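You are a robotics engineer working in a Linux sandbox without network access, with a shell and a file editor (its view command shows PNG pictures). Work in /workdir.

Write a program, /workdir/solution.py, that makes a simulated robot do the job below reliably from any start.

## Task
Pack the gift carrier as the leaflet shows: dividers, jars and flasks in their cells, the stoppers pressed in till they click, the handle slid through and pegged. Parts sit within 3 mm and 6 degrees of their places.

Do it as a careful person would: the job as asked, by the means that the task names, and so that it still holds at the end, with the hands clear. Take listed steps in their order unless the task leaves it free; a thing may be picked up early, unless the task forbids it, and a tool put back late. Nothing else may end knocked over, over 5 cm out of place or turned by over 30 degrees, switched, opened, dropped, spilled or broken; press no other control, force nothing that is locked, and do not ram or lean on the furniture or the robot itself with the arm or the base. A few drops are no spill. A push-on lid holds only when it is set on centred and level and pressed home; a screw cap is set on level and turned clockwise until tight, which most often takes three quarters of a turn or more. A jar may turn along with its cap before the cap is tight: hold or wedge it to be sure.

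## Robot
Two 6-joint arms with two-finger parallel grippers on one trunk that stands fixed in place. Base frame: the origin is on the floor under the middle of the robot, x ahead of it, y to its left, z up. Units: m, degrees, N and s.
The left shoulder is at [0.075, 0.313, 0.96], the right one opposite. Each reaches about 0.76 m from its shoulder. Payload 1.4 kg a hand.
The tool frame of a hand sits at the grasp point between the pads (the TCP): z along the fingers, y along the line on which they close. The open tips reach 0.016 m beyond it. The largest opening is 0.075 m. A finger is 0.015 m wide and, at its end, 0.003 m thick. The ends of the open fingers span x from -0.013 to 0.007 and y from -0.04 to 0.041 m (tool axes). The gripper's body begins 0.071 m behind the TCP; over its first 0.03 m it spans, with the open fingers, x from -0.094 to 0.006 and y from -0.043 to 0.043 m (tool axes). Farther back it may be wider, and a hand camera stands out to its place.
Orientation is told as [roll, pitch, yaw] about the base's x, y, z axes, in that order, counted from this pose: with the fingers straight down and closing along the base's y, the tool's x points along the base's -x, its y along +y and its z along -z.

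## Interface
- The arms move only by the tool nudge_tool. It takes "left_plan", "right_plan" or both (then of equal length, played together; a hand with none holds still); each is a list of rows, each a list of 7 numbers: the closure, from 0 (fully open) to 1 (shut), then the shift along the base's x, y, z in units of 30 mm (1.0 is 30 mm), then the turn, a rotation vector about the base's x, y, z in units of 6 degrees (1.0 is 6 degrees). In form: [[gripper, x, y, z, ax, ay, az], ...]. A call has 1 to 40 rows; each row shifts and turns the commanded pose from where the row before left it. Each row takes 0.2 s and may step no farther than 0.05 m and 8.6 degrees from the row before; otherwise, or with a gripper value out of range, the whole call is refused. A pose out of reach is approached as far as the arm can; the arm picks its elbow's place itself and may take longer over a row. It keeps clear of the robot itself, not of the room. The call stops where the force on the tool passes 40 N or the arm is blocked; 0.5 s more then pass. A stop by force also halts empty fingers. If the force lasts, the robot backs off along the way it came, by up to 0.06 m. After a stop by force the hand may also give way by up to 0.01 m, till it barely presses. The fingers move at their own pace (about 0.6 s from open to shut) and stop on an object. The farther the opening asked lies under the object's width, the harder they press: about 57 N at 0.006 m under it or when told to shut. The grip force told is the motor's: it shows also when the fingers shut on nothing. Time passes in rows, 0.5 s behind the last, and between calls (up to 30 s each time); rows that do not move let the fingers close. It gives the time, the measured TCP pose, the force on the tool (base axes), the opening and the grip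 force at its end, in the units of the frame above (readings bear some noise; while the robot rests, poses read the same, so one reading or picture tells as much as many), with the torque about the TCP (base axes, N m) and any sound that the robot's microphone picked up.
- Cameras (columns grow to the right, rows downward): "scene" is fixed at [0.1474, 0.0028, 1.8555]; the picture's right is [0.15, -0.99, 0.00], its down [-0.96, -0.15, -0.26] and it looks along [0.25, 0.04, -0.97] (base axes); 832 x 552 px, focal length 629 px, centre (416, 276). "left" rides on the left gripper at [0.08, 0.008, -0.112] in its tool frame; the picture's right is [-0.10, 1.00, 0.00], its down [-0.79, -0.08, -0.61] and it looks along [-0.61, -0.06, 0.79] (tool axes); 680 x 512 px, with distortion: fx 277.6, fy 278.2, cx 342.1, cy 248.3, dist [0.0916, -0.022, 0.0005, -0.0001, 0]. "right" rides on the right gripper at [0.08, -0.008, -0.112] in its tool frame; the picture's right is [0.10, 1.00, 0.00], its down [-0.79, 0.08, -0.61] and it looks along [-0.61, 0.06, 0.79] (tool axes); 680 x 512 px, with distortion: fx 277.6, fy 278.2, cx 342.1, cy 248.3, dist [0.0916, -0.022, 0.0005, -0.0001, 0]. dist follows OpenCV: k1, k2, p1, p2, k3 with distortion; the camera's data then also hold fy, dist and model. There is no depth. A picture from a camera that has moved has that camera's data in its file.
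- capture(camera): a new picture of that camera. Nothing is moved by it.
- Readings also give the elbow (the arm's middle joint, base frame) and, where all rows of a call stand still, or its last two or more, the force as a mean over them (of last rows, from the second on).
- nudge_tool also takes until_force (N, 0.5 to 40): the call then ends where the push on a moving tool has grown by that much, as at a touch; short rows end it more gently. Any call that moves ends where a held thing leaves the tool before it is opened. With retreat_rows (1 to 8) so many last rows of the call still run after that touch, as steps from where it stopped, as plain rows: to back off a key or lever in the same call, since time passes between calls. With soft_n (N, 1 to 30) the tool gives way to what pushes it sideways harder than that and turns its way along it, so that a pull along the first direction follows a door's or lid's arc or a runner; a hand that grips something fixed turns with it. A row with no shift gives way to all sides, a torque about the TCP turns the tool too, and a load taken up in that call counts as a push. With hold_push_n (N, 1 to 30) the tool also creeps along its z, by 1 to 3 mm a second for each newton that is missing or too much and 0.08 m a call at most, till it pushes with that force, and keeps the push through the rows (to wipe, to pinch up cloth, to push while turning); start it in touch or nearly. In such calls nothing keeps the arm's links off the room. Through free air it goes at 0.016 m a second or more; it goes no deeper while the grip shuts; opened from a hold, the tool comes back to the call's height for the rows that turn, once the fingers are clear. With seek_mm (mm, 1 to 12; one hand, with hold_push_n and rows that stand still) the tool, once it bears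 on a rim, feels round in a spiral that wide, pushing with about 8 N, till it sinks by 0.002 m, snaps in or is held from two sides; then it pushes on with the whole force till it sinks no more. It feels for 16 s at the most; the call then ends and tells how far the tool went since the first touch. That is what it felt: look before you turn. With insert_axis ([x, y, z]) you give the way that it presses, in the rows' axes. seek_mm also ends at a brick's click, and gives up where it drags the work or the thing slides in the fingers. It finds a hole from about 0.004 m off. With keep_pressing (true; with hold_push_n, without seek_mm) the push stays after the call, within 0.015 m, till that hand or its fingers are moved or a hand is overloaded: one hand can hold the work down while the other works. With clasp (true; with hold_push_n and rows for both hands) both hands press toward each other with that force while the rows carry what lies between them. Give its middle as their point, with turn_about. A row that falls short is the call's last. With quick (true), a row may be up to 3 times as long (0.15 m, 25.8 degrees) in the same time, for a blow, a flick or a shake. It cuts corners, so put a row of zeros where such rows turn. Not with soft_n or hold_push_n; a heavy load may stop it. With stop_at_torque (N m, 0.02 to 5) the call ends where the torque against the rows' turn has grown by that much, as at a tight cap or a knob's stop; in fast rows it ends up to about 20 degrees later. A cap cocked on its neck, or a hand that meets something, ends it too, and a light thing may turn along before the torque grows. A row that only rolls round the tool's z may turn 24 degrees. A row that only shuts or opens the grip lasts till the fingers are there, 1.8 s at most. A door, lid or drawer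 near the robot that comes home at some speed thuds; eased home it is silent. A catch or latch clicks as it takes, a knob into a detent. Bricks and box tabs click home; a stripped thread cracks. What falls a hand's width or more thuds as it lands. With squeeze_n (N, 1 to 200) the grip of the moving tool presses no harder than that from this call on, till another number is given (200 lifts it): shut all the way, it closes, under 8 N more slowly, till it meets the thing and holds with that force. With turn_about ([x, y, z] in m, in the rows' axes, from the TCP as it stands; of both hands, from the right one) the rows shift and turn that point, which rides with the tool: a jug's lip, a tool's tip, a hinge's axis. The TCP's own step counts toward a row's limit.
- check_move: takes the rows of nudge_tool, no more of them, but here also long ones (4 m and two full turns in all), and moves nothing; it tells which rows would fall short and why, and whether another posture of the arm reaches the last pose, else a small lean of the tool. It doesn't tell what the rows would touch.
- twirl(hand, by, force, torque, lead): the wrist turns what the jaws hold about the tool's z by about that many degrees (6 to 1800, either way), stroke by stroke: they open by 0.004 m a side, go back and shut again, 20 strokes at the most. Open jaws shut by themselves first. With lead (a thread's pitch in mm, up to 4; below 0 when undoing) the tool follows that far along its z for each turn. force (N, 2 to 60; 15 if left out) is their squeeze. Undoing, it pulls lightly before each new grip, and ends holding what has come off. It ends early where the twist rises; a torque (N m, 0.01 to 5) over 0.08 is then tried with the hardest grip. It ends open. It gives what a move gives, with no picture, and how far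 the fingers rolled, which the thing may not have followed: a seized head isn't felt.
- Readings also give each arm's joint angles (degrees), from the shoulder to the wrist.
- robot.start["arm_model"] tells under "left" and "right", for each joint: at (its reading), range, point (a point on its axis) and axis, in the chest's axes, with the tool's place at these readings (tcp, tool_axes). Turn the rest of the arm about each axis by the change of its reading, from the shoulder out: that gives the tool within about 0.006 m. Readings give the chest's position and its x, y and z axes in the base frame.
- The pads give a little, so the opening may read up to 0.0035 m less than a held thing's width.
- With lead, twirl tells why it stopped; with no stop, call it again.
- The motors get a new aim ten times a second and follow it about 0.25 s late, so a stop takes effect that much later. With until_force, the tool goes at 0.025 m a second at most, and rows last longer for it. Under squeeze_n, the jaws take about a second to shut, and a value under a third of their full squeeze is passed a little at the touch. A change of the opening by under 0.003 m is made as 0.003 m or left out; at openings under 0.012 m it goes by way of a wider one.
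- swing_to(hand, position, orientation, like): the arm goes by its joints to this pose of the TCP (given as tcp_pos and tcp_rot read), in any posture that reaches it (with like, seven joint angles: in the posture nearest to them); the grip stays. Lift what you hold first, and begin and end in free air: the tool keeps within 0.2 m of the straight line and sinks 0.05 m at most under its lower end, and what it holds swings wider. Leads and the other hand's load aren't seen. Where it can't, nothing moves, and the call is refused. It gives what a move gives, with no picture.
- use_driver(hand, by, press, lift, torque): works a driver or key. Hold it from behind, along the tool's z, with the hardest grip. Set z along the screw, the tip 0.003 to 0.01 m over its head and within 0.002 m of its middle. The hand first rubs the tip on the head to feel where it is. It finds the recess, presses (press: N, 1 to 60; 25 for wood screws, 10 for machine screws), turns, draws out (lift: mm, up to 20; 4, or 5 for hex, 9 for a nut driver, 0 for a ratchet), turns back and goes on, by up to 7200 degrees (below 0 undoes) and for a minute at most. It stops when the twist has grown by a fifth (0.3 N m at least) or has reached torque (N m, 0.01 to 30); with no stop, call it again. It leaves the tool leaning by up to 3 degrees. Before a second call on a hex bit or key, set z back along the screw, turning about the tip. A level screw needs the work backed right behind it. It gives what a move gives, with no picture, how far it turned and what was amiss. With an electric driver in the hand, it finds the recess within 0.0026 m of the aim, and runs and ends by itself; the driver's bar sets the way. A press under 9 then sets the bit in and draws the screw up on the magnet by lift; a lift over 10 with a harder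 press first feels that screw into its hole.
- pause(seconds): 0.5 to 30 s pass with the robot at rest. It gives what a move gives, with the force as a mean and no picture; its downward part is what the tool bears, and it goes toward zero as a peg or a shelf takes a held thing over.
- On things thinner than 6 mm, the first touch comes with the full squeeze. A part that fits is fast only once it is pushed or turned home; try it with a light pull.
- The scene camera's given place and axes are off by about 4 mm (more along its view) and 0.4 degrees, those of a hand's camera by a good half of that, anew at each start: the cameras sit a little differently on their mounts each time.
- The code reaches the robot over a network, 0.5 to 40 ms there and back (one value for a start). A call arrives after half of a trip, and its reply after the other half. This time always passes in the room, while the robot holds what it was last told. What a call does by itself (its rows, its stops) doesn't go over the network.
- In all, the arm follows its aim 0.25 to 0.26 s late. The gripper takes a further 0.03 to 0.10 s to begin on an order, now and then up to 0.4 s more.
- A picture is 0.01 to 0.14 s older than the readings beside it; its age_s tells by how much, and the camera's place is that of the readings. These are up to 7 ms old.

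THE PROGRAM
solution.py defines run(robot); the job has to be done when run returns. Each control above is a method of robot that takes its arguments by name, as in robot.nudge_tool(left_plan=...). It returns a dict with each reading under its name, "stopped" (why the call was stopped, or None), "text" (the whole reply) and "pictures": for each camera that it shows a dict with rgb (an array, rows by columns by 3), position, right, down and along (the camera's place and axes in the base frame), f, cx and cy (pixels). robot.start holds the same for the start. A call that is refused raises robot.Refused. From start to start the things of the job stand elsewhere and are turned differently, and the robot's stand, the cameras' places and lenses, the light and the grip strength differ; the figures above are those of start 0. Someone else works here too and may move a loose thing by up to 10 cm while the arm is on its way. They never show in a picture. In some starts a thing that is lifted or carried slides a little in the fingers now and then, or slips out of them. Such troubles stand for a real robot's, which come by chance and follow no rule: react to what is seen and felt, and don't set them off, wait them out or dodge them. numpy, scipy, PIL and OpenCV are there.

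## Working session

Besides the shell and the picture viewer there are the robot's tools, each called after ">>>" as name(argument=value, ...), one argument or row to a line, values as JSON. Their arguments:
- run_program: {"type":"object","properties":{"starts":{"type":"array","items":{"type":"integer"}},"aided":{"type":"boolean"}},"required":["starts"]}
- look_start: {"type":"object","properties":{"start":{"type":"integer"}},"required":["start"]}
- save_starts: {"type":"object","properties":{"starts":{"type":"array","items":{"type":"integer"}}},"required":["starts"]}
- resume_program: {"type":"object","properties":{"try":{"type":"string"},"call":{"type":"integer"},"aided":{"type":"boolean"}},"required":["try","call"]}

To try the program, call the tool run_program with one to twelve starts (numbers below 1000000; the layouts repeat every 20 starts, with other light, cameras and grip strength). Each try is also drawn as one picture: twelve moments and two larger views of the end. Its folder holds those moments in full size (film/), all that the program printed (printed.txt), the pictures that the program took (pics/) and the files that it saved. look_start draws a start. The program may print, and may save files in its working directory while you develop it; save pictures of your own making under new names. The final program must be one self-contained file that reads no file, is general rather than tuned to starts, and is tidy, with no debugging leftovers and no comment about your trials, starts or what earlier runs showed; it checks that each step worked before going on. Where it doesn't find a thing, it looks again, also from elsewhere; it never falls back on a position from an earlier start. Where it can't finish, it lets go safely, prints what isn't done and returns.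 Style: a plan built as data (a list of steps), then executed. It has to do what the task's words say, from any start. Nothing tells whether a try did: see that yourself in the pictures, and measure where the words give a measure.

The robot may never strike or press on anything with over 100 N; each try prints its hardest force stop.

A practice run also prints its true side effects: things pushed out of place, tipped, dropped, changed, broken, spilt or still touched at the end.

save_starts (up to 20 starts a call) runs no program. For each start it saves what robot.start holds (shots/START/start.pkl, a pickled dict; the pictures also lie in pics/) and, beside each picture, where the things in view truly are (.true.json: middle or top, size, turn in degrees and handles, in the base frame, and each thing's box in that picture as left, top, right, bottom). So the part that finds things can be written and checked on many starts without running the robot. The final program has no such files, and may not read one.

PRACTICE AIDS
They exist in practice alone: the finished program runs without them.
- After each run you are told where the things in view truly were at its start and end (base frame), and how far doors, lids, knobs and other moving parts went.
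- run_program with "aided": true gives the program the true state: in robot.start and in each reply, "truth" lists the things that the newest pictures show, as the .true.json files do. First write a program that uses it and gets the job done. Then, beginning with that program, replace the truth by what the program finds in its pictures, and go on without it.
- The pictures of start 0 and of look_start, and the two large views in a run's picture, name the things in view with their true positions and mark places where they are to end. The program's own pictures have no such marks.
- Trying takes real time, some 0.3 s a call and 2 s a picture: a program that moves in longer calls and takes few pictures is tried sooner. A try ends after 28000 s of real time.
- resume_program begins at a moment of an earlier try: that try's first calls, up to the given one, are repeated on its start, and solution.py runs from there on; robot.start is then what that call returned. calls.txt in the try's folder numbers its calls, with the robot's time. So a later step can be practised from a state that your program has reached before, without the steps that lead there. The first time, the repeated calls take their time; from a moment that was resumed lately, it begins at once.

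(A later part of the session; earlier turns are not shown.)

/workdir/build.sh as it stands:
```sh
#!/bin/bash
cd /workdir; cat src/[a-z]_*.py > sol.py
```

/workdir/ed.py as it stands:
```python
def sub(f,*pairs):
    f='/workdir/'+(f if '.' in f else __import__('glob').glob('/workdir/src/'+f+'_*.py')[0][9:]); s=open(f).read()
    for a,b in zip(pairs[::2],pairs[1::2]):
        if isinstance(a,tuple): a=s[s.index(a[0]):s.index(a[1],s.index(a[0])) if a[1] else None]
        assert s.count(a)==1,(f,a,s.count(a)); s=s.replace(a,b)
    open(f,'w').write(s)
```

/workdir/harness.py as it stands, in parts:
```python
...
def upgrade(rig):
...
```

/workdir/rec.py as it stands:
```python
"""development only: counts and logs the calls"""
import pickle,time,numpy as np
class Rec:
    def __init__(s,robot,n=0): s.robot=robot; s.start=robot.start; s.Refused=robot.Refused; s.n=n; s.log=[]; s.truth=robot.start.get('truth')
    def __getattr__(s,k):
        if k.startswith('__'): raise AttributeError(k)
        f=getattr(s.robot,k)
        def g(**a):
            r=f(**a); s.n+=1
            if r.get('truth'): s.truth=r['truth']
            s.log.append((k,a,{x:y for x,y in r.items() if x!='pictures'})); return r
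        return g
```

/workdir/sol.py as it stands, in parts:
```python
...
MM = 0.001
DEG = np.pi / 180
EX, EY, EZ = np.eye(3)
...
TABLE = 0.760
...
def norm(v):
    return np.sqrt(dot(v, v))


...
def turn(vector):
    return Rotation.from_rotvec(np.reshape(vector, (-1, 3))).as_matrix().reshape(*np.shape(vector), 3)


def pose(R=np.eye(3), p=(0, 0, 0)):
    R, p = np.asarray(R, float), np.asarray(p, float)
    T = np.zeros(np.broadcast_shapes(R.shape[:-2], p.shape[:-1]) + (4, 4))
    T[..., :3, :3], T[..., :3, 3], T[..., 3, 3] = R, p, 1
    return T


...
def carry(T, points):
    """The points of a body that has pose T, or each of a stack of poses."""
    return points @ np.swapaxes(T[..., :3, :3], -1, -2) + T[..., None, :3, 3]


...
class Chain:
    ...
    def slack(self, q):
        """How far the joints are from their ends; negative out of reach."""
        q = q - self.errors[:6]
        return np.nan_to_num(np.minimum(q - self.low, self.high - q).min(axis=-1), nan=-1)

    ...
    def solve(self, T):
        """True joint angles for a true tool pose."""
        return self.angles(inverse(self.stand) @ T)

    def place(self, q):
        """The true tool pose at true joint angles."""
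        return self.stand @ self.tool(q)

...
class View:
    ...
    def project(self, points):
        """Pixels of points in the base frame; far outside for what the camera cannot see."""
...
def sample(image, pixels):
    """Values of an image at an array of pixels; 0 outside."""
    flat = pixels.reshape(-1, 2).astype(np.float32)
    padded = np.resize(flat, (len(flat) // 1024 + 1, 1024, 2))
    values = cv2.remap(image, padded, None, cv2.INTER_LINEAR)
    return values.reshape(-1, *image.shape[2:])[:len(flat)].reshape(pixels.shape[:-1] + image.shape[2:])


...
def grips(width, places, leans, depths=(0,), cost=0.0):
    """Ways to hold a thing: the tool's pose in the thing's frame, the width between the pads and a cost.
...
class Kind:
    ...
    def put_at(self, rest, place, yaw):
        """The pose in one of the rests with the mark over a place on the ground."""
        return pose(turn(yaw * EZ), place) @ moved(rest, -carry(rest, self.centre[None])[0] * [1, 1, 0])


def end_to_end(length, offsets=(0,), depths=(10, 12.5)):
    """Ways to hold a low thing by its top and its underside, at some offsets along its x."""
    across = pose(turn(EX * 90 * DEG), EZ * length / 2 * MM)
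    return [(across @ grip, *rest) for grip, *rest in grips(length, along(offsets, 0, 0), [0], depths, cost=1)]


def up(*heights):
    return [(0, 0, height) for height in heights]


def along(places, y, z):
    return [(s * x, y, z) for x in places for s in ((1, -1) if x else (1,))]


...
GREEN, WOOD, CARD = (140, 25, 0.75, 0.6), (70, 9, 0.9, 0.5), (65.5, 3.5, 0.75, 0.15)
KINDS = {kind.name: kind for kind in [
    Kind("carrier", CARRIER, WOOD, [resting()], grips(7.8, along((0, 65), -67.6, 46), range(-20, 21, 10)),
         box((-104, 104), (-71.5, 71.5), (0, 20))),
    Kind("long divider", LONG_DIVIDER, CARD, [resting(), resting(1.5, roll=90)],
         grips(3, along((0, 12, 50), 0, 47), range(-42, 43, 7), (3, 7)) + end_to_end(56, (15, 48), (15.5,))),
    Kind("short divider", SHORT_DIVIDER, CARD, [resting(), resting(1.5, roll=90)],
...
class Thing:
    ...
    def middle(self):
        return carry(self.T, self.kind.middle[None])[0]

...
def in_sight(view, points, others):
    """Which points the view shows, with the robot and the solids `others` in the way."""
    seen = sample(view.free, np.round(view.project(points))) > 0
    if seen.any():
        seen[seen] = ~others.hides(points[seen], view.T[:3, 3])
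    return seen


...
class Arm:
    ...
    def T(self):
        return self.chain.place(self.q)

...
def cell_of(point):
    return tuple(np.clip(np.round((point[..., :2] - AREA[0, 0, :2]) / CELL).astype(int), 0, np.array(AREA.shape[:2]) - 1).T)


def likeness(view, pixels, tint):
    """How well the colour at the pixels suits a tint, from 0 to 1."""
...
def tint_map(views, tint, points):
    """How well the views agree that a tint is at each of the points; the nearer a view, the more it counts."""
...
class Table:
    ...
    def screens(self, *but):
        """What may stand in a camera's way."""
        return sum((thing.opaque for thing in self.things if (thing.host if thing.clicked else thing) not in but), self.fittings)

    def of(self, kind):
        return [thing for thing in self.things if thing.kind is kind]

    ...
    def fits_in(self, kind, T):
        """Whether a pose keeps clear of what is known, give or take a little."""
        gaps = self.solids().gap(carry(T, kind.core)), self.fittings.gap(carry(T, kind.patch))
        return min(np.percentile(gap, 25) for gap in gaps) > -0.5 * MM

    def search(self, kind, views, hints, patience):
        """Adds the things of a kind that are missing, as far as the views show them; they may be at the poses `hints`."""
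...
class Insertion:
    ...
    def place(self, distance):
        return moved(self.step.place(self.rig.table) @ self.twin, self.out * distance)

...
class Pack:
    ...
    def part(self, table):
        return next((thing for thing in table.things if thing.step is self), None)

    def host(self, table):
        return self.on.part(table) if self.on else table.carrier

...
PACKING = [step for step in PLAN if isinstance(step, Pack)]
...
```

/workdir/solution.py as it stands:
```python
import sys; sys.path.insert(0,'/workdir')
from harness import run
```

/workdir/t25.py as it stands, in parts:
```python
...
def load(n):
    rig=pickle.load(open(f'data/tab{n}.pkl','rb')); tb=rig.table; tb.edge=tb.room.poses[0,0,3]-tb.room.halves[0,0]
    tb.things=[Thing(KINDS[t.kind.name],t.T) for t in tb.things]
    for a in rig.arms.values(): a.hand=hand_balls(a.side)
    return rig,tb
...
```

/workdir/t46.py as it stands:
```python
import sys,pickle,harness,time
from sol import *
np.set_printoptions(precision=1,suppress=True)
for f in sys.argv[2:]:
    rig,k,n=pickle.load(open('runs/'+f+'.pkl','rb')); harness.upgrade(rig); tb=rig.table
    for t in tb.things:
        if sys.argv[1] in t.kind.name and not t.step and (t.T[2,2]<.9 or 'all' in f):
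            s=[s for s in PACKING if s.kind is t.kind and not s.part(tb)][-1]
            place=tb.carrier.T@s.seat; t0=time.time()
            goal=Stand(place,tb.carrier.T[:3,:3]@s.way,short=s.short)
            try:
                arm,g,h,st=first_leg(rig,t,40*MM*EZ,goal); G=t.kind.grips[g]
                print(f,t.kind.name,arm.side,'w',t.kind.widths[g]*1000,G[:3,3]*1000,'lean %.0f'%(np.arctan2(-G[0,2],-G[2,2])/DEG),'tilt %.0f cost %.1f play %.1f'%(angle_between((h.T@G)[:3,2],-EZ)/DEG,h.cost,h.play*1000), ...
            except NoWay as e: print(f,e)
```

```bash
cd /workdir; cat > t52.py <<'E'
import sys,pickle,harness,sol,time
from sol import *
np.set_printoptions(precision=0,suppress=True,linewidth=200)
rig,V=pickle.load(open(sys.argv[1],'rb')); tb=rig.table; kind=KINDS[sys.argv[2]]; true=np.array(eval(sys.argv[3]))
print('open',tb.open[cell_of(true)],'ground',tb.ground[cell_of(true)])
bo=sol.best_of
def best_of(kind,poses,views,others):
    m=bo(kind,poses,views,others); mid=carry(m.T,kind.middle[None])[0]
    print(len(poses),carry(poses[0],kind.middle[None])[0]*1000,'->',mid*1000,'up',m.T[2,:3]*100,'%.2f'%m.score,m.count,tb.fits_in(kind,m.T),'TRUE'*int(norm(mid-true)<.01)); return m
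sol.best_of=best_of
t0=time.time(); tb.search(kind,V,[s.place(tb) for s in PACKING if s.kind is kind and s.host(tb) and not s.part(tb)],20); print([t.middle*1000 for t in tb.of(kind)],time.time()-t0)
E
OMP_NUM_THREADS=1 python t52.py runs/032_start61/tour177.pkl "short divider" "[.643,-.104,.768]"
```

```text
open True ground 0.76
1 [419.  29. 793.] -> [414.  30. 787.] up [ -1.  -1. 100.] 0.32 810 True 
1 [424. -36. 793.] -> [421. -36. 790.] up [ -8.  -1. 100.] 0.28 886 True 
1 [ 501. -260.  798.] -> [ 499. -258.  798.] up [  3.   1. 100.] 0.00 0 True 
2 [ 642. -105.  788.] -> [ 641. -103.  766.] up [ 5. 99. 12.] 0.00 0 True TRUE
2 [672. -96. 788.] -> [ 642. -103.  765.] up [ 4. 99. 11.] 0.00 0 True TRUE
2 [ 648. -105.  788.] -> [ 646. -105.  763.] up [  6. 100.   3.] 0.00 0 True TRUE
2 [ 642. -105.  788.] -> [ 641. -103.  766.] up [ 5. 99. 12.] 0.00 0 True TRUE
2 [ 669. -126.  788.] -> [ 678. -141.  787.] up [ -0.   1. 100.] 0.00 0 True 
2 [675. -45. 788.] -> [683. -52. 789.] up [  4.  -3. 100.] 0.00 0 True 
2 [690. 144. 788.] -> [723. 146. 762.] up [ -3. 100.  -7.] 0.00 0 True 
2 [ 648. -102.  788.] -> [ 647. -105.  763.] up [  5. 100.   3.] 0.00 0 True TRUE
2 [687. 102. 788.] -> [720.  92. 761.] up [ -0. 100.  -7.] 0.00 0 True 
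2 [ 645. -108.  788.] -> [ 641. -103.  766.] up [ 5. 99. 11.] 0.00 0 True TRUE
2 [684.  66. 788.] -> [718.  60. 761.] up [  0. 100.  -6.] 0.00 0 True 
2 [ 369. -270.  798.] -> [ 384. -268.  769.] up [  5. 100.   0.] 0.00 0 False 
1 [465.  45. 788.] -> [478.  36. 782.] up [ -0.  -2. 100.] 0.66 729 True 
[array([ 549., -256.,  798.]), array([478.,  36., 782.])] 4.705028057098389
```

```bash
cd /workdir; cat > t53.py <<'E'
import sys,pickle,harness,sol,time
from sol import *
np.set_printoptions(precision=2,suppress=True,linewidth=200)
rig,V=pickle.load(open('runs/032_start61/tour177.pkl','rb')); tb=rig.table; kind=KINDS['short divider']
sol.has_tint=lambda *a:True
m=best_of(kind,[kind.put_at(kind.rests[1],np.array([.642,-.105,.76]),-105*DEG)],V,tb.screens()); print(m.score,m.T[2])
for name,P in (('card',carry(m.T,kind.patch)),('board',carry(tb.boards[1],np.array([(x,y,0) for x in np.linspace(-.12,-.09,5) for y in np.linspace(-.1,.1,9)])))):
  out=[]
  for v in V:
    s=in_sight(v,P,tb.screens())
    if s.sum()>10: likeness(v,v.project(P),CARD); out.append(np.median(sample(v.cache['tones'],np.round(v.project(P[s]))),axis=0))
  print(name,np.array(out).T)
E
OMP_NUM_THREADS=1 python t53.py
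```

```text
0.7638111288504569 [0.05 0.99 0.12 0.76]
card [[68.27 67.59 68.57 68.42 69.14 68.6  67.73 66.74 66.76 67.32 67.2  67.32 62.78 63.73 66.67]
 [ 1.    1.05  1.02  0.99  1.04  1.    1.04  1.1   1.05  1.11  1.05  1.06  1.03  1.21  1.08]]
board [[71.83 70.79 70.88 70.75 71.89 66.55 69.04 69.27 70.67 69.64 69.72 69.77 70.58 65.86 69.25]
 [ 1.05  1.04  1.13  1.07  1.03  1.09  1.08  1.03  1.11  1.12  1.07  1.06  1.02  1.25  1.14]]
```

```bash
cd /workdir; cat > e1.py <<'E'
from ed import sub
sub('e','''    def put_at(self''','''    def tint_at(self, T):
        """A card that lies flat is lit more brightly."""
        return FLAT_CARD if self.tint is CARD and abs(T[2, 1]) > 0.7 else self.tint

    def put_at(self''',
"(65.5, 3.5, 0.75, 0.15)\n","(65.5, 3.5, 0.75, 0.15)\nFLAT_CARD = (67, 2.2, 1.02, 0.15)\n")
sub('j',"others)]), kind.tint))","others)]), kind.tint_at(T)))","votes = tint_map(views, kind.tint, points)","votes = tint_map(views, kind.tint_at(rest), points)",
"        return min(np.percentile(gap, 25) for gap in gaps) > -0.5 * MM","        return min(np.percentile(gap, 25) for gap in gaps) > -0.5 * MM and carry(T, kind.skin)[:, 2].min() > TABLE - 5 * MM")
E
python e1.py; ./build.sh; OMP_NUM_THREADS=1 python t52.py runs/032_start61/tour177.pkl "short divider" "[.643,-.104,.768]"; echo '{"troubles":3,"until":3}' > cfg.json
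```

```text
open True ground 0.76
1 [419.  29. 793.] -> [414.  30. 787.] up [ -1.  -1. 100.] 0.32 810 True 
1 [424. -36. 793.] -> [421. -36. 790.] up [ -8.  -1. 100.] 0.28 886 True 
1 [ 501. -260.  798.] -> [ 499. -258.  798.] up [  3.   1. 100.] 0.00 0 True 
2 [ 642. -105.  788.] -> [ 641. -103.  766.] up [ 5. 99. 12.] 0.76 1346 True TRUE
[array([ 549., -256.,  798.]), array([ 641., -103.,  766.])] 2.2969610691070557
```

>>> resume_program(
  try="029_start61",
  call=128,
  aided=true,
)

```text
start 61: the program ran to its end; ended at 393 s after 90 calls; force stops 0; side effects: none; picture: runs/033_start61/film.png
truly, at the start (base frame, m): gift carrier middle [0.493, 0.04, 0.846], turned -101.0 degrees; long card divider middle [0.601, -0.252, 0.798], turned -85.0 degrees; carrier handle middle [0.452, -0.265, 0.787], turned -85.0 degrees; small ajvar jar middle [0.468, 0.232, 0.818], turned -90.0 degrees; brandy flask middle [0.568, 0.408, 0.827], turned -90.0 degrees; small plum butter jar middle [0.473, 0.453, 0.818], turned -126.0 degrees; brandy flask middle [0.568, 0.32, 0.827], turned -90.0 degrees; small apricot jar middle [0.468, 0.32, 0.818], turned -90.0 degrees; brandy flask middle [0.568, 0.232, 0.827], turned -90.0 degrees; short card divider middle [0.552, -0.256, 0.798], turned -85.0 degrees; handle peg middle [0.389, -0.235, 0.792], turned -85.0 degrees; short card divider middle [0.504, -0.26, 0.798], turned -85.0 degrees; handle peg middle [0.425, -0.321, 0.777], turned 19.0 degrees; flask stopper middle [0.351, 0.448, 0.783], turned 162.0 degrees; flask stopper middle [0.407, 0.274, 0.784], turned -5.0 degrees; flask stopper middle [0.358, 0.128, 0.773], turned -71.0 degrees
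truly, at the end (base frame, m): gift carrier middle [0.423, -0.002, 0.846], turned -85.0 degrees; long card divider middle [0.423, -0.002, 0.794], turned -85.0 degrees; carrier handle middle [0.461, -0.265, 0.787], turned -85.0 degrees; small ajvar jar middle [0.468, 0.232, 0.818], turned -90.0 degrees; brandy flask middle [0.568, 0.408, 0.827], turned -90.0 degrees; small plum butter jar middle [0.473, 0.453, 0.818], turned -126.0 degrees; brandy flask middle [0.568, 0.32, 0.827], turned -90.0 degrees; small apricot jar middle [0.468, 0.32, 0.818], turned -90.0 degrees; brandy flask middle [0.568, 0.232, 0.827], turned -90.0 degrees; short card divider middle [0.42, 0.03, 0.794], turned 4.0 degrees; handle peg middle [0.398, -0.236, 0.792], turned -84.0 degrees; short card divider middle [0.647, -0.105, 0.768], turned -101.0 degrees; handle peg middle [0.436, -0.322, 0.777], turned 14.0 degrees; flask stopper middle [0.351, 0.448, 0.783], turned 162.0 degrees; flask stopper middle [0.407, 0.274, 0.784], turned -5.0 degrees; flask stopper middle [0.358, 0.128, 0.773], turned -71.0 degrees
2@217 no way to handle the short divider first_leg<take<fetch
2@218 no way to handle the short divider first_leg<take<fetch
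2@218 no way to handle the short divider first_leg<take<fetch
undone [2, 3, 4, 5, 6, 7, 8, 9, 10, 11, 12, 13, 14] calls 218 real 132
```

```bash
cd /workdir; awk '$1>=178 || /pick/' runs/033_start61/dev.txt | grep -v "fit carrier" | cut -c1-200 | head -40
```

```text
 177  pick short divider right at 554.9 -255.1 798.1 up 0.99 grip -38.2 0.0 50.0 lean -14 tilt 16 cost 3.6 play 7.5
 181    fit short divider rr 0.63 n243 d 1.3 -1.5 -0.7 -0.2 -0.6 -0.2 err 2.4 -2.5 0.1 tilt 7/7
 188    creep r 0.5/1 0.9/2 0.4/1 0.2/0 0.2/0 0.5/1 0.5/-1 lead 0.8 -1.9 -1.9 F -4.8 -1.0 0.8
 189    opening 2.2 52.9
 195    fit short divider rl 0.71 n146 d -0.3 0.3 2.7 -0.2 -0.0 0.0 err 0.2 0.9 -0.1 tilt 1/1
 212    creep r 3.1/-4 0.9/1 1.4/3 0.8/-1 0.4g0 1.3g3 0.7g1 1.2/1 0.3g-1 0.1g1 0.2g0 0.7g-0 0.8g0 0.3g-1 0.8g0 0.9g1 0.9g0 lead -0.9 2.2 -2.2 F 0.4 -0.2 2.7
 216    fit short divider rl 0.78 n167 d -0.6 0.5 0.1 -0.0 0.2 -0.1 err -0.1 0.5 -0.5 tilt 0/0
 217 done 1 t 388 real 129 mine -0.3 -0.4 0.0 | true 0.4 -0.2 0.5 tilt 0
 217 STEP 2 the short divider at 3
 217 TROUBLE NoWay no way to handle the short divider first_leg<take<fetch
Trying again: no way to handle the short divider
 218 NOT done 2 t 393 real 132 
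 218 STEP 2 the short divider at 3
 218 TROUBLE NoWay no way to handle the short divider first_leg<take<fetch
Trying again: no way to handle the short divider
 218 NOT done 2 t 393 real 132 
 218 STEP 2 the short divider at 3
 218 TROUBLE NoWay no way to handle the short divider first_leg<take<fetch
Trying again: no way to handle the short divider
 218 NOT done 2 t 393 real 132 
```

```bash
cd /workdir; cat > e1.py <<'E'
from ed import sub
sub('e',('def end_to_end','def up('),'''def end_to_end(length, offsets=(0,), depths=(10, 12.5), leans=(0,)):
    """Ways to hold a low thing by its top and its underside, at some offsets along its x."""
    across = pose(turn(EX * 90 * DEG), EZ * length / 2 * MM)
    return [(across @ grip, *rest) for lean in leans
            for grip, *rest in grips(length, along(offsets, 0, 0), [lean], np.add(depths, abs(lean) / 10), cost=1)]


''',"(15, 48), (15.5,))","(15, 48), (15.5,), range(-36, 37, 12))","(25, 45), (15.5,))","(15, 42), (15.5,), range(-36, 37, 12))")
E
python e1.py; ./build.sh; OMP_NUM_THREADS=1 python t46.py short 033_start61/ck218; cat > t54.py <<'E'
import sys,pickle,harness,sol,time
from sol import *
rig=pickle.load(open('runs/033_start61/ck218.pkl','rb'))[0]; harness.upgrade(rig); k=KINDS['short divider']; a=rig.arms['right']
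G=k.grips[k.widths>.01]
for r in (.45,.5,.55,.6,.65):
    print(r,[int(a.chain.slack(a.chain.solve(k.put_at(k.rests[1],np.array([.075+r,-.313,.76]),y*DEG)@k.twins@G[:,None])).max()/DEG) for y in range(0,91,15)])
E
OMP_NUM_THREADS=1 python t54.py
```

```text
033_start61/ck218 no way to handle the short divider
0.45 [-55, -35, -15, 5, 25, 34, 27]
0.5 [-55, -36, -17, 2, 22, 24, -7]
0.55 [-56, -37, -18, 0, 19, -57, -57]
0.6 [-56, -37, -19, -1, -57, -57, -57]
0.65 [-56, -38, -20, -57, -57, -57, -57]
```

```bash
cd /workdir && cat cfg.json && ls && wc -l src/* && cat build.sh && cat harness.py
```

```text
{"troubles":3,"until":3}
__pycache__
a.txt
b.txt
build.sh
cfg.json
cks.txt
data
dev.py
e1.py
e2.py
ed.py
fake.py
fitkin.py
harness.py
inst16.pkl
k2.py
kin.py
lib.py
mont.py
ov.py
p1.py
pics
reb.py
rec.py
runs
s1.py
sfm.py
shots
sol.py
solution.py
src
start0
stub.py
t1.py
t10.py
t11.py
t12.py
t13.py
t14.py
t15.py
t16.py
t17.py
t18.py
t19.py
t2.py
t20.py
t21.py
t22.py
t23.py
t24.py
t25.py
t26.py
t27.py
t28.py
t29.py
t3.py
t30.py
t31.py
t32.py
t33.py
t34.py
t35.py
t36.py
t37.py
t38.py
t39.py
t4.py
t40.py
t41.py
t42.py
t43.py
t44.py
t45.py
t46.py
t47.py
t48.py
t49.py
t5.py
t50.py
t51.py
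t52.py
t53.py
t54.py
t6.py
t7.py
t8.py
t9.py
v
   109 src/a_base.py
   118 src/b_chain.py
    54 src/c_view.py
   165 src/d_shape.py
   251 src/e_parts.py
    99 src/f_fit.py
   163 src/g_calib.py
   249 src/h_arm.py
   102 src/i_rig.py
   239 src/j_find.py
   205 src/k_plan.py
    67 src/l_sight.py
   276 src/m_skill.py
   240 src/n_job.py
  2337 total
#!/bin/bash
cd /workdir; cat src/[a-z]_*.py > sol.py
"""development only: checkpoints, logs and overlays round sol.py"""
import pickle,time,json,os,copyreg,traceback,sol
from sol import *
from dev import overlay,mont,U,kname
from rec import Rec
def _kind(n): return KINDS[n]
def idx(s): return PACKING.index(s) if isinstance(s,Pack) else {Survey:-2,DrawNear:-1,Review:11.5}[type(s)]
def _step(i): return next(s for s in PLAN if idx(s)==i)
copyreg.pickle(Kind,lambda k:(_kind,(k.name,))); [copyreg.pickle(c,lambda s:(_step,(idx(s),))) for c in (Pack,Survey,DrawNear,Review)]
def _shape(n): return getattr(sol,n)
_names={id(v):k for k,v in vars(sol).items() if isinstance(v,Shape)}
copyreg.pickle(Shape,lambda s:(_shape,(_names[id(s)],)) if id(s) in _names else s.__reduce_ex__(2))
BUF=[]
LOG=[]; OUT=None; S=dict(tag='',n=0,ims=[],lab=[])
def say(*a):
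    if BUF: print('%4d'%BUF[-1][0],'   creep',BUF[0][1],' '.join(b[2] for b in BUF),BUF[-1][3],file=OUT); BUF.clear()
    print('%4d'%S['r'].n,*a,file=OUT,flush=True)
def true_miss(rig,thing,T):
    tr=S['r'].truth or []; mid=carry(T,thing.kind.middle[None])[0]; c=[u for u in tr if 'gift' in u['name']]; us=[u for u in tr if kname(u)==thing.kind.name]
    if not us or not c or not rig.table.carrier or thing.shape is CARRIER: return ''
    u=min(us,key=lambda u:norm(np.array(u['centre'])-mid)); e=mid-u['centre']-(rig.table.carrier.middle-c[0]['centre'])
    return 'err '+f1(e*1000)+' tilt %.0f/%d'%(np.arccos(T[2,2])/DEG,u['tilt'])+(' BAD' if norm(e)>.004 else '')
def f1(v): return ' '.join('%.1f'%x for x in np.ravel(v))
def flush():
    if S['ims']: mont(S['ims'],6,'ov_%s.jpg'%S['tag'],labels=S['lab'])
    S['ims']=[]; S['lab']=[]
def hook():
    bf=sol.best_fit
    def best_fit(rig,thing,views,*a):
        T0=thing.T
        try: m=bf(rig,thing,views,*a); bad=None
        except Lost as e: m=Match(T0); bad=e
        c=thing.kind.middle[None]; d=np.r_[(carry(m.T,c)-carry(T0,c))[0],step_to(T0,m.T)[3:]]*U
        say('   fit',thing.kind.name,''.join(v.name[0] for v in views),'%.2f n%d'%(m.score,m.count),'d',f1(d),true_miss(rig,thing,m.T))
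        if (thing.kind.shape is not CARRIER or bad or len(views)==1) and len(views)<4:
            for v in views:
                try: S['ims'].append(overlay(v,[(thing.shape,m.T)],others=rig.table.screens(thing),pad=25,box_=260)); S['lab'].append('%d %s %.2f'%(S['r'].n,v.name[0],m.score))
                except Exception: pass
        if bad: raise bad
        return m
    sol.best_fit=best_fit
    snd=Arm.send
    def send(self,aims,rest=0,o={}):
        a0=self.aim; r=snd(self,aims,rest); rep=self.rig.reply
        LOG.append(dict(side=self.side,n=S['r'].n,a0=a0,aims=np.array(aims),aim=self.aim,read=self.read,rest=rest,o=o,held=self.held and self.held.kind.name,F=self.reading('ft_force'),stopped=r))
        extra=[l for l in rep['text'].split('\n') if any(w in l.lower() for w in('sound','heard','click','thud','short','slip','left the'))]
        if r or o or extra: say('   send',self.side[0],'->',r,[e for e in extra if e!=r],'F',f1(self.reading('ft_force')))
        return r
    Arm.send=send
    crp=Arm.creep
    def creep(self,goals,point=np.zeros(3),guided=0.,*a):
        for g in goals:
            w=unit((g-self.goal)[:3,3])
            try: crp(self,[g],point,guided,*a)
            finally: m=(carry(g,point[None])-carry(self.T,point[None]))[0]*1000; BUF.append((S['r'].n,self.side[0],'%.1f%s%.0f'%(norm(np.cross(m,w)),'/g'[bool(guided)],m@w),'lead '+f1(self.lead[:3]*1000)+' F '+f1(self.reading('ft_force'))))
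    Arm.creep=creep
    prs=Arm.press; st=Arm.steer
    def press(self,goal,point,way):
        ms=[]
        def steer(self,goal,point,way,gains,give):
            m=(carry(goal,point[None])-carry(self.T,point[None]))[0]*1000; ms.append('%.1f,%.1f/%.0f/%.0fN'%(m[0],m[1],m@way,self.reading('ft_force')@way)); return st(self,goal,point,way,gains,give)
        Arm.steer=steer
        try: return prs(self,goal,point,way)
        finally: Arm.steer=st; say('   press',' '.join(ms),'F',f1(self.reading('ft_force')))
    Arm.press=press
    tr=Rig.tour
    def tour(rig):
        V=tr(rig)
        if rig.table:
            rb,rp=rig.robot,rig.reply; rig.robot=None; rig.reply={a:b for a,b in rp.items() if a!='pictures'}; pickle.dump((rig,V),open('tour%d.pkl'%rb.n,'wb')); rig.robot=rb; rig.reply=rp
        return V
    Rig.tour=tour
    pk=sol.pick
    def pick(rig,arm,thing,grip,hold):
        G=thing.kind.grips[grip]; say(' pick',thing.kind.name,arm.side,'at',f1(thing.middle*1000),'up %.2f'%thing.T[2,2],'grip',f1(G[:3,3]*1000),'lean %.0f'%(np.arctan2(-G[0,2],-G[2,2])/DEG),'tilt %.0f cost %.1f play %.1f'%(angle_between((hold.T@G)[:3,2],-EZ)/DEG,hold.cost,hold.play*1000))
        pk(rig,arm,thing,grip,hold); say('   opening %.1f'%(arm.opening*1000),arm.reading('finger_force'))
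    sol.pick=pick
def key(rep): return [round(x,4) for s in SIDES for x in rep[s+'_tcp_pos']]
def find_ck(start):
    best=[]
    for l in open('/workdir/cks.txt'):
        path,k=l.split(' ',1); best.append((-np.abs(np.array(json.loads(k))-key(start)).max(),path))
    return max(best)[1]
def save(rig):
    k=rig.robot.n
    open('/workdir/cks.txt','a').write('%s/ck%d.pkl %s\n'%(os.getcwd(),k,json.dumps(key(rig.reply))))
    r,rep=rig.robot,rig.reply; rig.robot=None; rig.reply={a:b for a,b in rep.items() if a!='pictures'}
    pickle.dump((rig,k,r.n),open('ck%d.pkl'%k,'wb')); rig.robot=r; pickle.dump(LOG,open('log.pkl','wb'))
def report(rig,step):
    t=isinstance(step,Pack) and rig.table and step.part(rig.table)
    if not t: return ''
    C=rig.table.carrier.T; want=carry(step.seat,t.kind.middle[None])[0]; s='mine '+f1((carry(inverse(C),t.middle[None])[0]-want)*1000)
    tr=S['r'].truth
    if tr:
        c=[u for u in tr if 'gift' in u['name']]; us=[u for u in tr if kname(u)==t.kind.name]
        if c and us:
            Ct=pose(turn(EZ*c[0]['yaw']*DEG),np.array(c[0]['centre'])-[0,0,.086]); e=min(((carry(inverse(Ct),np.array([u['centre']]))[0]-want,u['tilt']) for u in us),key=lambda x:norm(x[0])); s+=' | true '+f1(e[0]*1000)+' tilt %d'%e[1]
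    return s
def verdict(rig):
    r=S['r']; seen={}
    if r.truth is None: return ''
    for c in('scene','left','right'):
        for t in r.capture(camera=c).get('truth',[]): seen[t['name'],tuple(t['centre'])]=t
    c=[u for u in seen.values() if u['name']=='gift carrier']
    if not c or not rig.table or not rig.table.carrier: return 'no carrier'
    mine=heading(rig.table.carrier.T[:3,0])/DEG; yaw=c[0]['yaw']+180*round((mine-c[0]['yaw'])/180); yaw=np.clip(mine,yaw-.5,yaw+.5)
    Ct=pose(turn(EZ*yaw*DEG),np.array(c[0]['centre'])-[0,0,.086]); out=[]
    for k,s in enumerate(PACKING):
        want=carry(s.seat,s.kind.middle[None])[0]-EZ*.0008*(k>11); es=[(norm(carry(inverse(Ct),np.array([u['centre']]))[0]-want)*1000,u['tilt']) for u in seen.values() if kname(u)==s.kind.name]
        e=min(es) if es else None; out.append('?' if not e or e[0]>60 else '%.1f'%e[0]+('/%d!'%e[1] if 4<e[1]<176 else ''))
    return 'true '+' '.join(out)
def upgrade(rig):
    if not hasattr(rig,'tried'):
        rig.tried=collections.Counter(); rig.surveyed=True; tb=rig.table; tb.lost=[]; tb.berth=tb.carrier.T[:2,3]
        for a in rig.arms.values(): a.failures=0
        for t in tb.things: t.refits=0; t.host=t.step and t.step.host(tb); t.clicked=bool(t.step and t.kind.name=='stopper')
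    for a in rig.arms.values(): a.squeeze=getattr(a,'squeeze',200); a.last_squeeze=getattr(a,'last_squeeze',200)
    if json.load(open('/workdir/cfg.json')).get('fresh'): rig.tried=collections.Counter()
    rig.snapped=False; rig.reviewed=getattr(rig,'reviewed',False)
    for t in rig.table.things+rig.table.lost:
        if not hasattr(t,'settled'): t.settled=True
        if not hasattr(t,'shape'): t.shape=STOPPERED_FLASK if any(u.host is t and u.clicked for u in rig.table.things) else t.kind.shape
        if t.handicap.shape[1]!=len(t.kind.grips): t.handicap=np.zeros((2,len(t.kind.grips)))
def run(robot):
    global OUT
    OUT=open('dev.txt','w'); cfg=json.load(open('/workdir/cfg.json')); r=S['r']=Rec(robot); hook(); t0=time.time()
    if robot.start['time']>1:
        rig,_,r.n=pickle.load(open(find_ck(robot.start),'rb')); upgrade(rig); rig.robot=r; rig.reply=dict(rig.reply,**{k:v for k,v in robot.start.items() if k!='pictures'})
    else: rig=Rig(r)
    rec=sol.recover; notes=[]
    def recover(rig,e):
        where='<'.join(f.name for f in traceback.extract_tb(e.__traceback__)[::-1] if 'harness' not in f.filename and f.name not in('perform','attempt','expect'))
        say('TROUBLE',type(e).__name__,e,where); notes.append('%s@%d %s %s'%(S['tag'],r.n,str(e)[:70].replace('stopped in ',''),where))
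        rb,rp=rig.robot,rig.reply; rig.robot=None; rig.reply={a:b for a,b in rp.items() if a!='pictures'}; pickle.dump((rig,0,r.n),open('tr%d.pkl'%r.n,'wb')); rig.robot=rb; rig.reply=rp
        with contextlib.redirect_stdout(OUT): rec(rig,e)
    sol.recover=recover
    try:
        if cfg.get('script'): exec(open(cfg['script']).read(),dict(globals(),rig=rig)); return
        while (step:=next_step(rig)) and idx(step)<cfg.get('until',99) and len(notes)<cfg.get('troubles',6):
            k=idx(step); S['tag']=str(k); say('STEP',k,step.name[:22]); n0=r.n
            if isinstance(step,Pack) and step.part(rig.table): notes.append('%s@%d refit %s'%(k,r.n,report(rig,step)))
            attempt(rig,step); S['tag']='%s_%d'%(k,n0); flush(); save(rig)
            say('done' if step.done(rig) else 'NOT done',k,'t %.0f real %.0f'%(rig.reply['time'],time.time()-t0),report(rig,step))
            if k==11.5: [say('   review',idx(s),report(rig,s)) for s in PACKING if s.kind.filled]
        if not step: withdraw(rig); notes.append(verdict(rig))
    except Exception as e:
        say(traceback.format_exc()); save(rig); print('CRASH',S['tag'],repr(e))
    finally:
        flush(); pickle.dump(LOG,open('log.pkl','wb')); print('\n'.join(notes)); print('undone',[k for k,s in enumerate(PACKING) if not s.done(rig)],'calls',r.n,'real %.0f'%(time.time()-t0))
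```

```bash
cd /workdir && echo '{"troubles":8}' > cfg.json && ./build.sh && cp sol.py solution.py && python -c "import solution" && cat src/n_job.py
```

```text
# ---------------------------------------------------------------- the steps of the job

class Survey:
    """Looks over the table, and finds anew whatever is not where it was."""

    name, attempts = "finding the parts", 14

    def done(self, rig):
        return rig.surveyed and rig.table.carrier

    def ready(self, rig):
        return True

    def perform(self, rig):
        views = rig.tour()
        if rig.table is None:
            rig.calibrate(views)
        else:
            rig.table.follow_boards(views)
        table = rig.table
        kinds = [KINDS["carrier"]] if rig.holder else KINDS.values()
        for thing in [thing for thing in table.things if thing.kind in kinds and not thing.step]:
            with contextlib.suppress(Lost):
                score = locate(rig, thing, best_views(thing.kind, thing.T, views, table.screens(thing), 8))
                if score > thing.kind.sure - 0.04 or thing is table.carrier:
                    continue
            table.lose(thing)
        for kind in kinds:
            steps = [step for step in PACKING if step.kind is kind and step.host(table) and not step.part(table)]
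            table.search(kind, views, [step.place(table) for step in steps if table.lost], 4 + 8 * min(rig.tried[self], 3))
            for step, thing in itertools.product(steps, table.of(kind)):
                if norm(thing.T[:3, 3] - step.place(table)[:3, 3]) < 12 * MM:
                    step.claim(table, thing)
        rig.surveyed = rig.tried[self] > 2 or all(len(table.of(kind)) == CONTENTS.get(kind.name, 1) for kind in kinds)


class DrawNear:
    """Slides the carrier to where both arms reach it well."""

    name, attempts = "drawing the carrier near", 3

    def done(self, rig):
        table = rig.table
        return table and table.carrier and norm(table.carrier.T[:2, 3] - table.berth) < 25 * MM

    def ready(self, rig):
        return rig.table and rig.table.carrier and not rig.holder

    def perform(self, rig):
        table, carrier = rig.table, rig.table.carrier
        carrier.T = carrier.twin_near(pose(turn(-90 * DEG * EZ)))
        berth = berth_for_carrier(rig, carrier)
        if berth is not None:
            arm, _ = take(rig, carrier, 1 * MM * EZ, Stand(berth, 1 * MM * EZ))
            try:
                expect(arm.line(berth @ inverse(carrier.twin_near(berth)) @ arm.goal, pace=8 * MM, rest=2), "sliding the carrier")
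            finally:
                let_go(arm, 5 * MM)
                carrier.T = carrier.twin_near(berth)
                table.put(carrier, pose(turn(EZ * heading(carrier.T[:3, 0])), np.r_[carrier.T[:2, 3], TABLE]))
            locate(rig, carrier, [rig.look(arm.side), rig.look("scene")], 3, 0.1, 0.02)
        table.berth = carrier.T[:2, 3]


class Review:
    """Measures the packed vessels once more, for they can be nudged while their neighbours go in."""

    name, attempts = "checking the vessels", 2

    def done(self, rig):
        return rig.reviewed

    def ready(self, rig):
        return rig.table and rig.table.carrier and not rig.holder

    def perform(self, rig):
        table, views = rig.table, []
        vessels = [thing for thing in table.things if thing.step and thing.kind.filled]
        tops = carry(table.carrier.T, np.array([(x, y, 110) for x in (-65, 0, 65) for y in (-32, 32)]) * MM)
        for side, arm in rig.arms.items():
            arm.travel(vantage(rig, arm, tops, unit([-0.5, 0.6 * SIDES[side], 1]), rig.obstacles(arm), table.screens(*vessels)), OPEN)
            views.append(rig.look(side))
            rig.park(arm)
        anchor(rig, views)
        for thing in vessels:
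            locate(rig, thing, views, 1.5, 0.4, 0.3)
        rig.reviewed = True


SET_DOWN = Insertion.lower, Insertion.release
PRESS_HOME = Insertion.lodge, Insertion.release, Insertion.press
CENTRE = Insertion.centre, Insertion.release


class Pack:
    """Packs one part. Its `seat` and its `way` out are given in the carrier's frame, in millimetres.

    Before the `narrows`, which lie at these distances from the seat, it has to be `within` so much of its line.
    It sits `on` the part of an earlier step, or else in the carrier itself. `ending` is what brings it home.
    It is put in anew if it is then seen more than `near` from its seat, or later on half a millimetre more.
    """

    attempts = 7

    def __init__(self, name, seat, way, narrows, ending=SET_DOWN, within=1.5, near=1.8, yaw=0, on=None, short=(), swing=0):
        self.name, self.kind = f"the {name} at {seat[0]:g} mm from the carrier's middle", KINDS[name]
        self.seat, self.way = pose(turn(EZ * yaw * DEG), np.array(seat) * MM), np.array(way) * MM
        self.narrows, self.within, self.near = [each * MM for each in narrows], within * MM, near * MM
        self.ending, self.on, self.short, self.swing = ending, on, short, swing

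    def part(self, table):
        return next((thing for thing in table.things if thing.step is self), None)

    def host(self, table):
        return self.on.part(table) if self.on else table.carrier

    def place(self, table):
        """Where the part has to end."""
        if not self.on:
            return table.carrier.T @ self.seat
        return self.host(table).twin_near(self.on.place(table)) @ inverse(self.on.seat) @ self.seat

    def claim(self, table, thing):
        """Notes that a thing is in. A stopper that has clicked is one with its flask."""
        thing.step, thing.host = self, self.host(table)
        if thing.clicked:
            thing.T, thing.host.shape = self.place(table), STOPPERED_FLASK

    def miss(self, table):
        """How far the part is from its seat; the handle can only be off along its way."""
        miss = self.part(table).middle - carry(self.place(table), self.kind.middle[None])[0]
        return abs(miss @ table.carrier.T[:3, 0]) if self.ending is CENTRE and norm(miss) < 5 * MM else norm(miss)

    def done(self, rig):
        thing = rig.table and self.part(rig.table)
        if not thing or self.ending is PRESS_HOME:
            return thing and thing.clicked
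        place = self.place(rig.table)
        lean = angle_between(thing.twin_near(place)[:3, 2], place[:3, 2])
        return thing.settled and self.miss(rig.table) < self.near + 0.5 * MM and lean < 5 * DEG

    def ready(self, rig):
        thing = rig.table and self.part(rig.table)
        return rig.table and self.host(rig.table) and not (thing and thing.refits > 3)

    def perform(self, rig):
        table, arm = rig.table, rig.holder
        if arm and (arm.held.kind is not self.kind or arm.failures % 4 == 3 and self.kind.tint is not CARD):
            with contextlib.suppress(NoWay if arm.held.kind is self.kind else ()):
                set_aside(rig, arm)
        thing, R = self.part(table), table.carrier.T[:3, :3]
        if thing:
            thing.refits += 1
            back = 0.5 * MM if self.ending is CENTRE else self.narrows[-1] + LEAD_IN
            stand = Stand(self.place(table), R @ unit(self.way) * back, short=self.short)
            arm = fetch(rig, thing, stand.way, stand)
        else:
            stand = Stand(self.place(table), R @ self.way, short=self.short, swing=self.swing)
            arm = rig.holder or fetch(rig, self.next_part(table), 40 * MM * EZ, stand)
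        if self.kind.tint is CARD and not np.isfinite(best_hold(rig, arm, stand).cost):
            arm = hand_over(rig, arm, stand)
        thing = arm.held
        Insertion(rig, arm, self, stand).perform()
        thing.settled = self.miss(table) < self.near + 0.15 * MM * thing.refits

    def next_part(self, table):
        loose = [thing for thing in table.of(self.kind) if not thing.step]
        if not loose:
            raise Lost(f"no {self.kind.name} is in sight")
        return min(loose, key=lambda thing: thing.T[0, 3] + 0.1 * (thing.T[2, 2] < 0.9) + 0.1 * thing.handicap.max())


FLASKS = [Pack("flask", (x, 32.5, 5.5), (0, 0, 80), [56, -4]) for x in (65, 0, -65)]
BAR = Pack("handle", (0, 0, 141), (262, 0, 0), [238, 38], CENTRE, within=2.0, near=1.4)
PLAN = [
    Survey(),
    DrawNear(),
    Pack("long divider", (0, 0, 5.5), (0, 0, 68), [44], near=2.4, short=(15, 28), swing=32),
    *[Pack("short divider", (x, 0, 5.5), (0, 0, 80), [56, 44], within=1.2, near=2.4, yaw=90, short=(12,)) for x in (-32.5, 32.5)],
    *FLASKS,
    *[Pack("stopper", (x, 32.5, 109.4), (0, 0, 35), [11], PRESS_HOME, within=1.0, on=flask) for x, flask in zip((65, 0, -65), FLASKS)],
    *[Pack(name, (x, -32.5, 5.5), (0, 0, 80), [56, -4]) for name, x in (("ajvar jar", -65), ("plum butter jar", 0), ("apricot jar", 65))],
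    Review(),
    BAR,
    *[Pack("peg", (x, 0, 135), (0, 0, 48), [24], within=1.0, near=2.0, on=BAR, short=(7, 13)) for x in (-116, 116)]]
PACKING = [step for step in PLAN if isinstance(step, Pack)]


# ---------------------------------------------------------------- working through the plan

def recover(rig, trouble):
    """Gets both hands clear after something has gone wrong."""
    print(f"Trying again: {trouble}")
    rig.surveyed &= isinstance(trouble, NoWay) or bool(rig.holder and isinstance(trouble, Blocked))
    for arm in sorted(rig.arms.values(), key=lambda arm: bool(arm.held or arm.refuge is not None)):
        with contextlib.suppress(Trouble, rig.robot.Refused):
            if arm.held:
                arm.failures += 1
                arm.open_to(0)
                if "left the tool" in str(trouble) or arm.opening < 1 * MM:
                    rig.table.lose(arm.held)
                    arm.held, rig.surveyed = None, False
            if arm.refuge is not None:
                arm.relax()
                arm.line(arm.refuge)
            if not arm.held:
                rig.park(arm)


def next_step(rig):
    return next((step for step in PLAN if rig.tried[step] < step.attempts and not step.done(rig) and step.ready(rig)), None)


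def attempt(rig, step):
    rig.tried[step] += 1
    try:
        step.perform(rig)
    except (Trouble, rig.robot.Refused) as trouble:
        recover(rig, trouble)


def withdraw(rig):
    """Sets down what is still held and takes the hands clear."""
    for arm in sorted(rig.arms.values(), key=lambda arm: not arm.held):
        for _ in range(3):
            try:
                if arm.held:
                    set_aside(rig, arm)
                rig.park(arm)
            except (Trouble, rig.robot.Refused) as trouble:
                recover(rig, trouble)


def run(robot):
    rig = Rig(robot)
    while step := next_step(rig):
        attempt(rig, step)
    withdraw(rig)
    undone = [step.name for step in PACKING if not step.done(rig)]
    print("Not done: " + "; ".join(undone) if undone else "The carrier is packed.")
```

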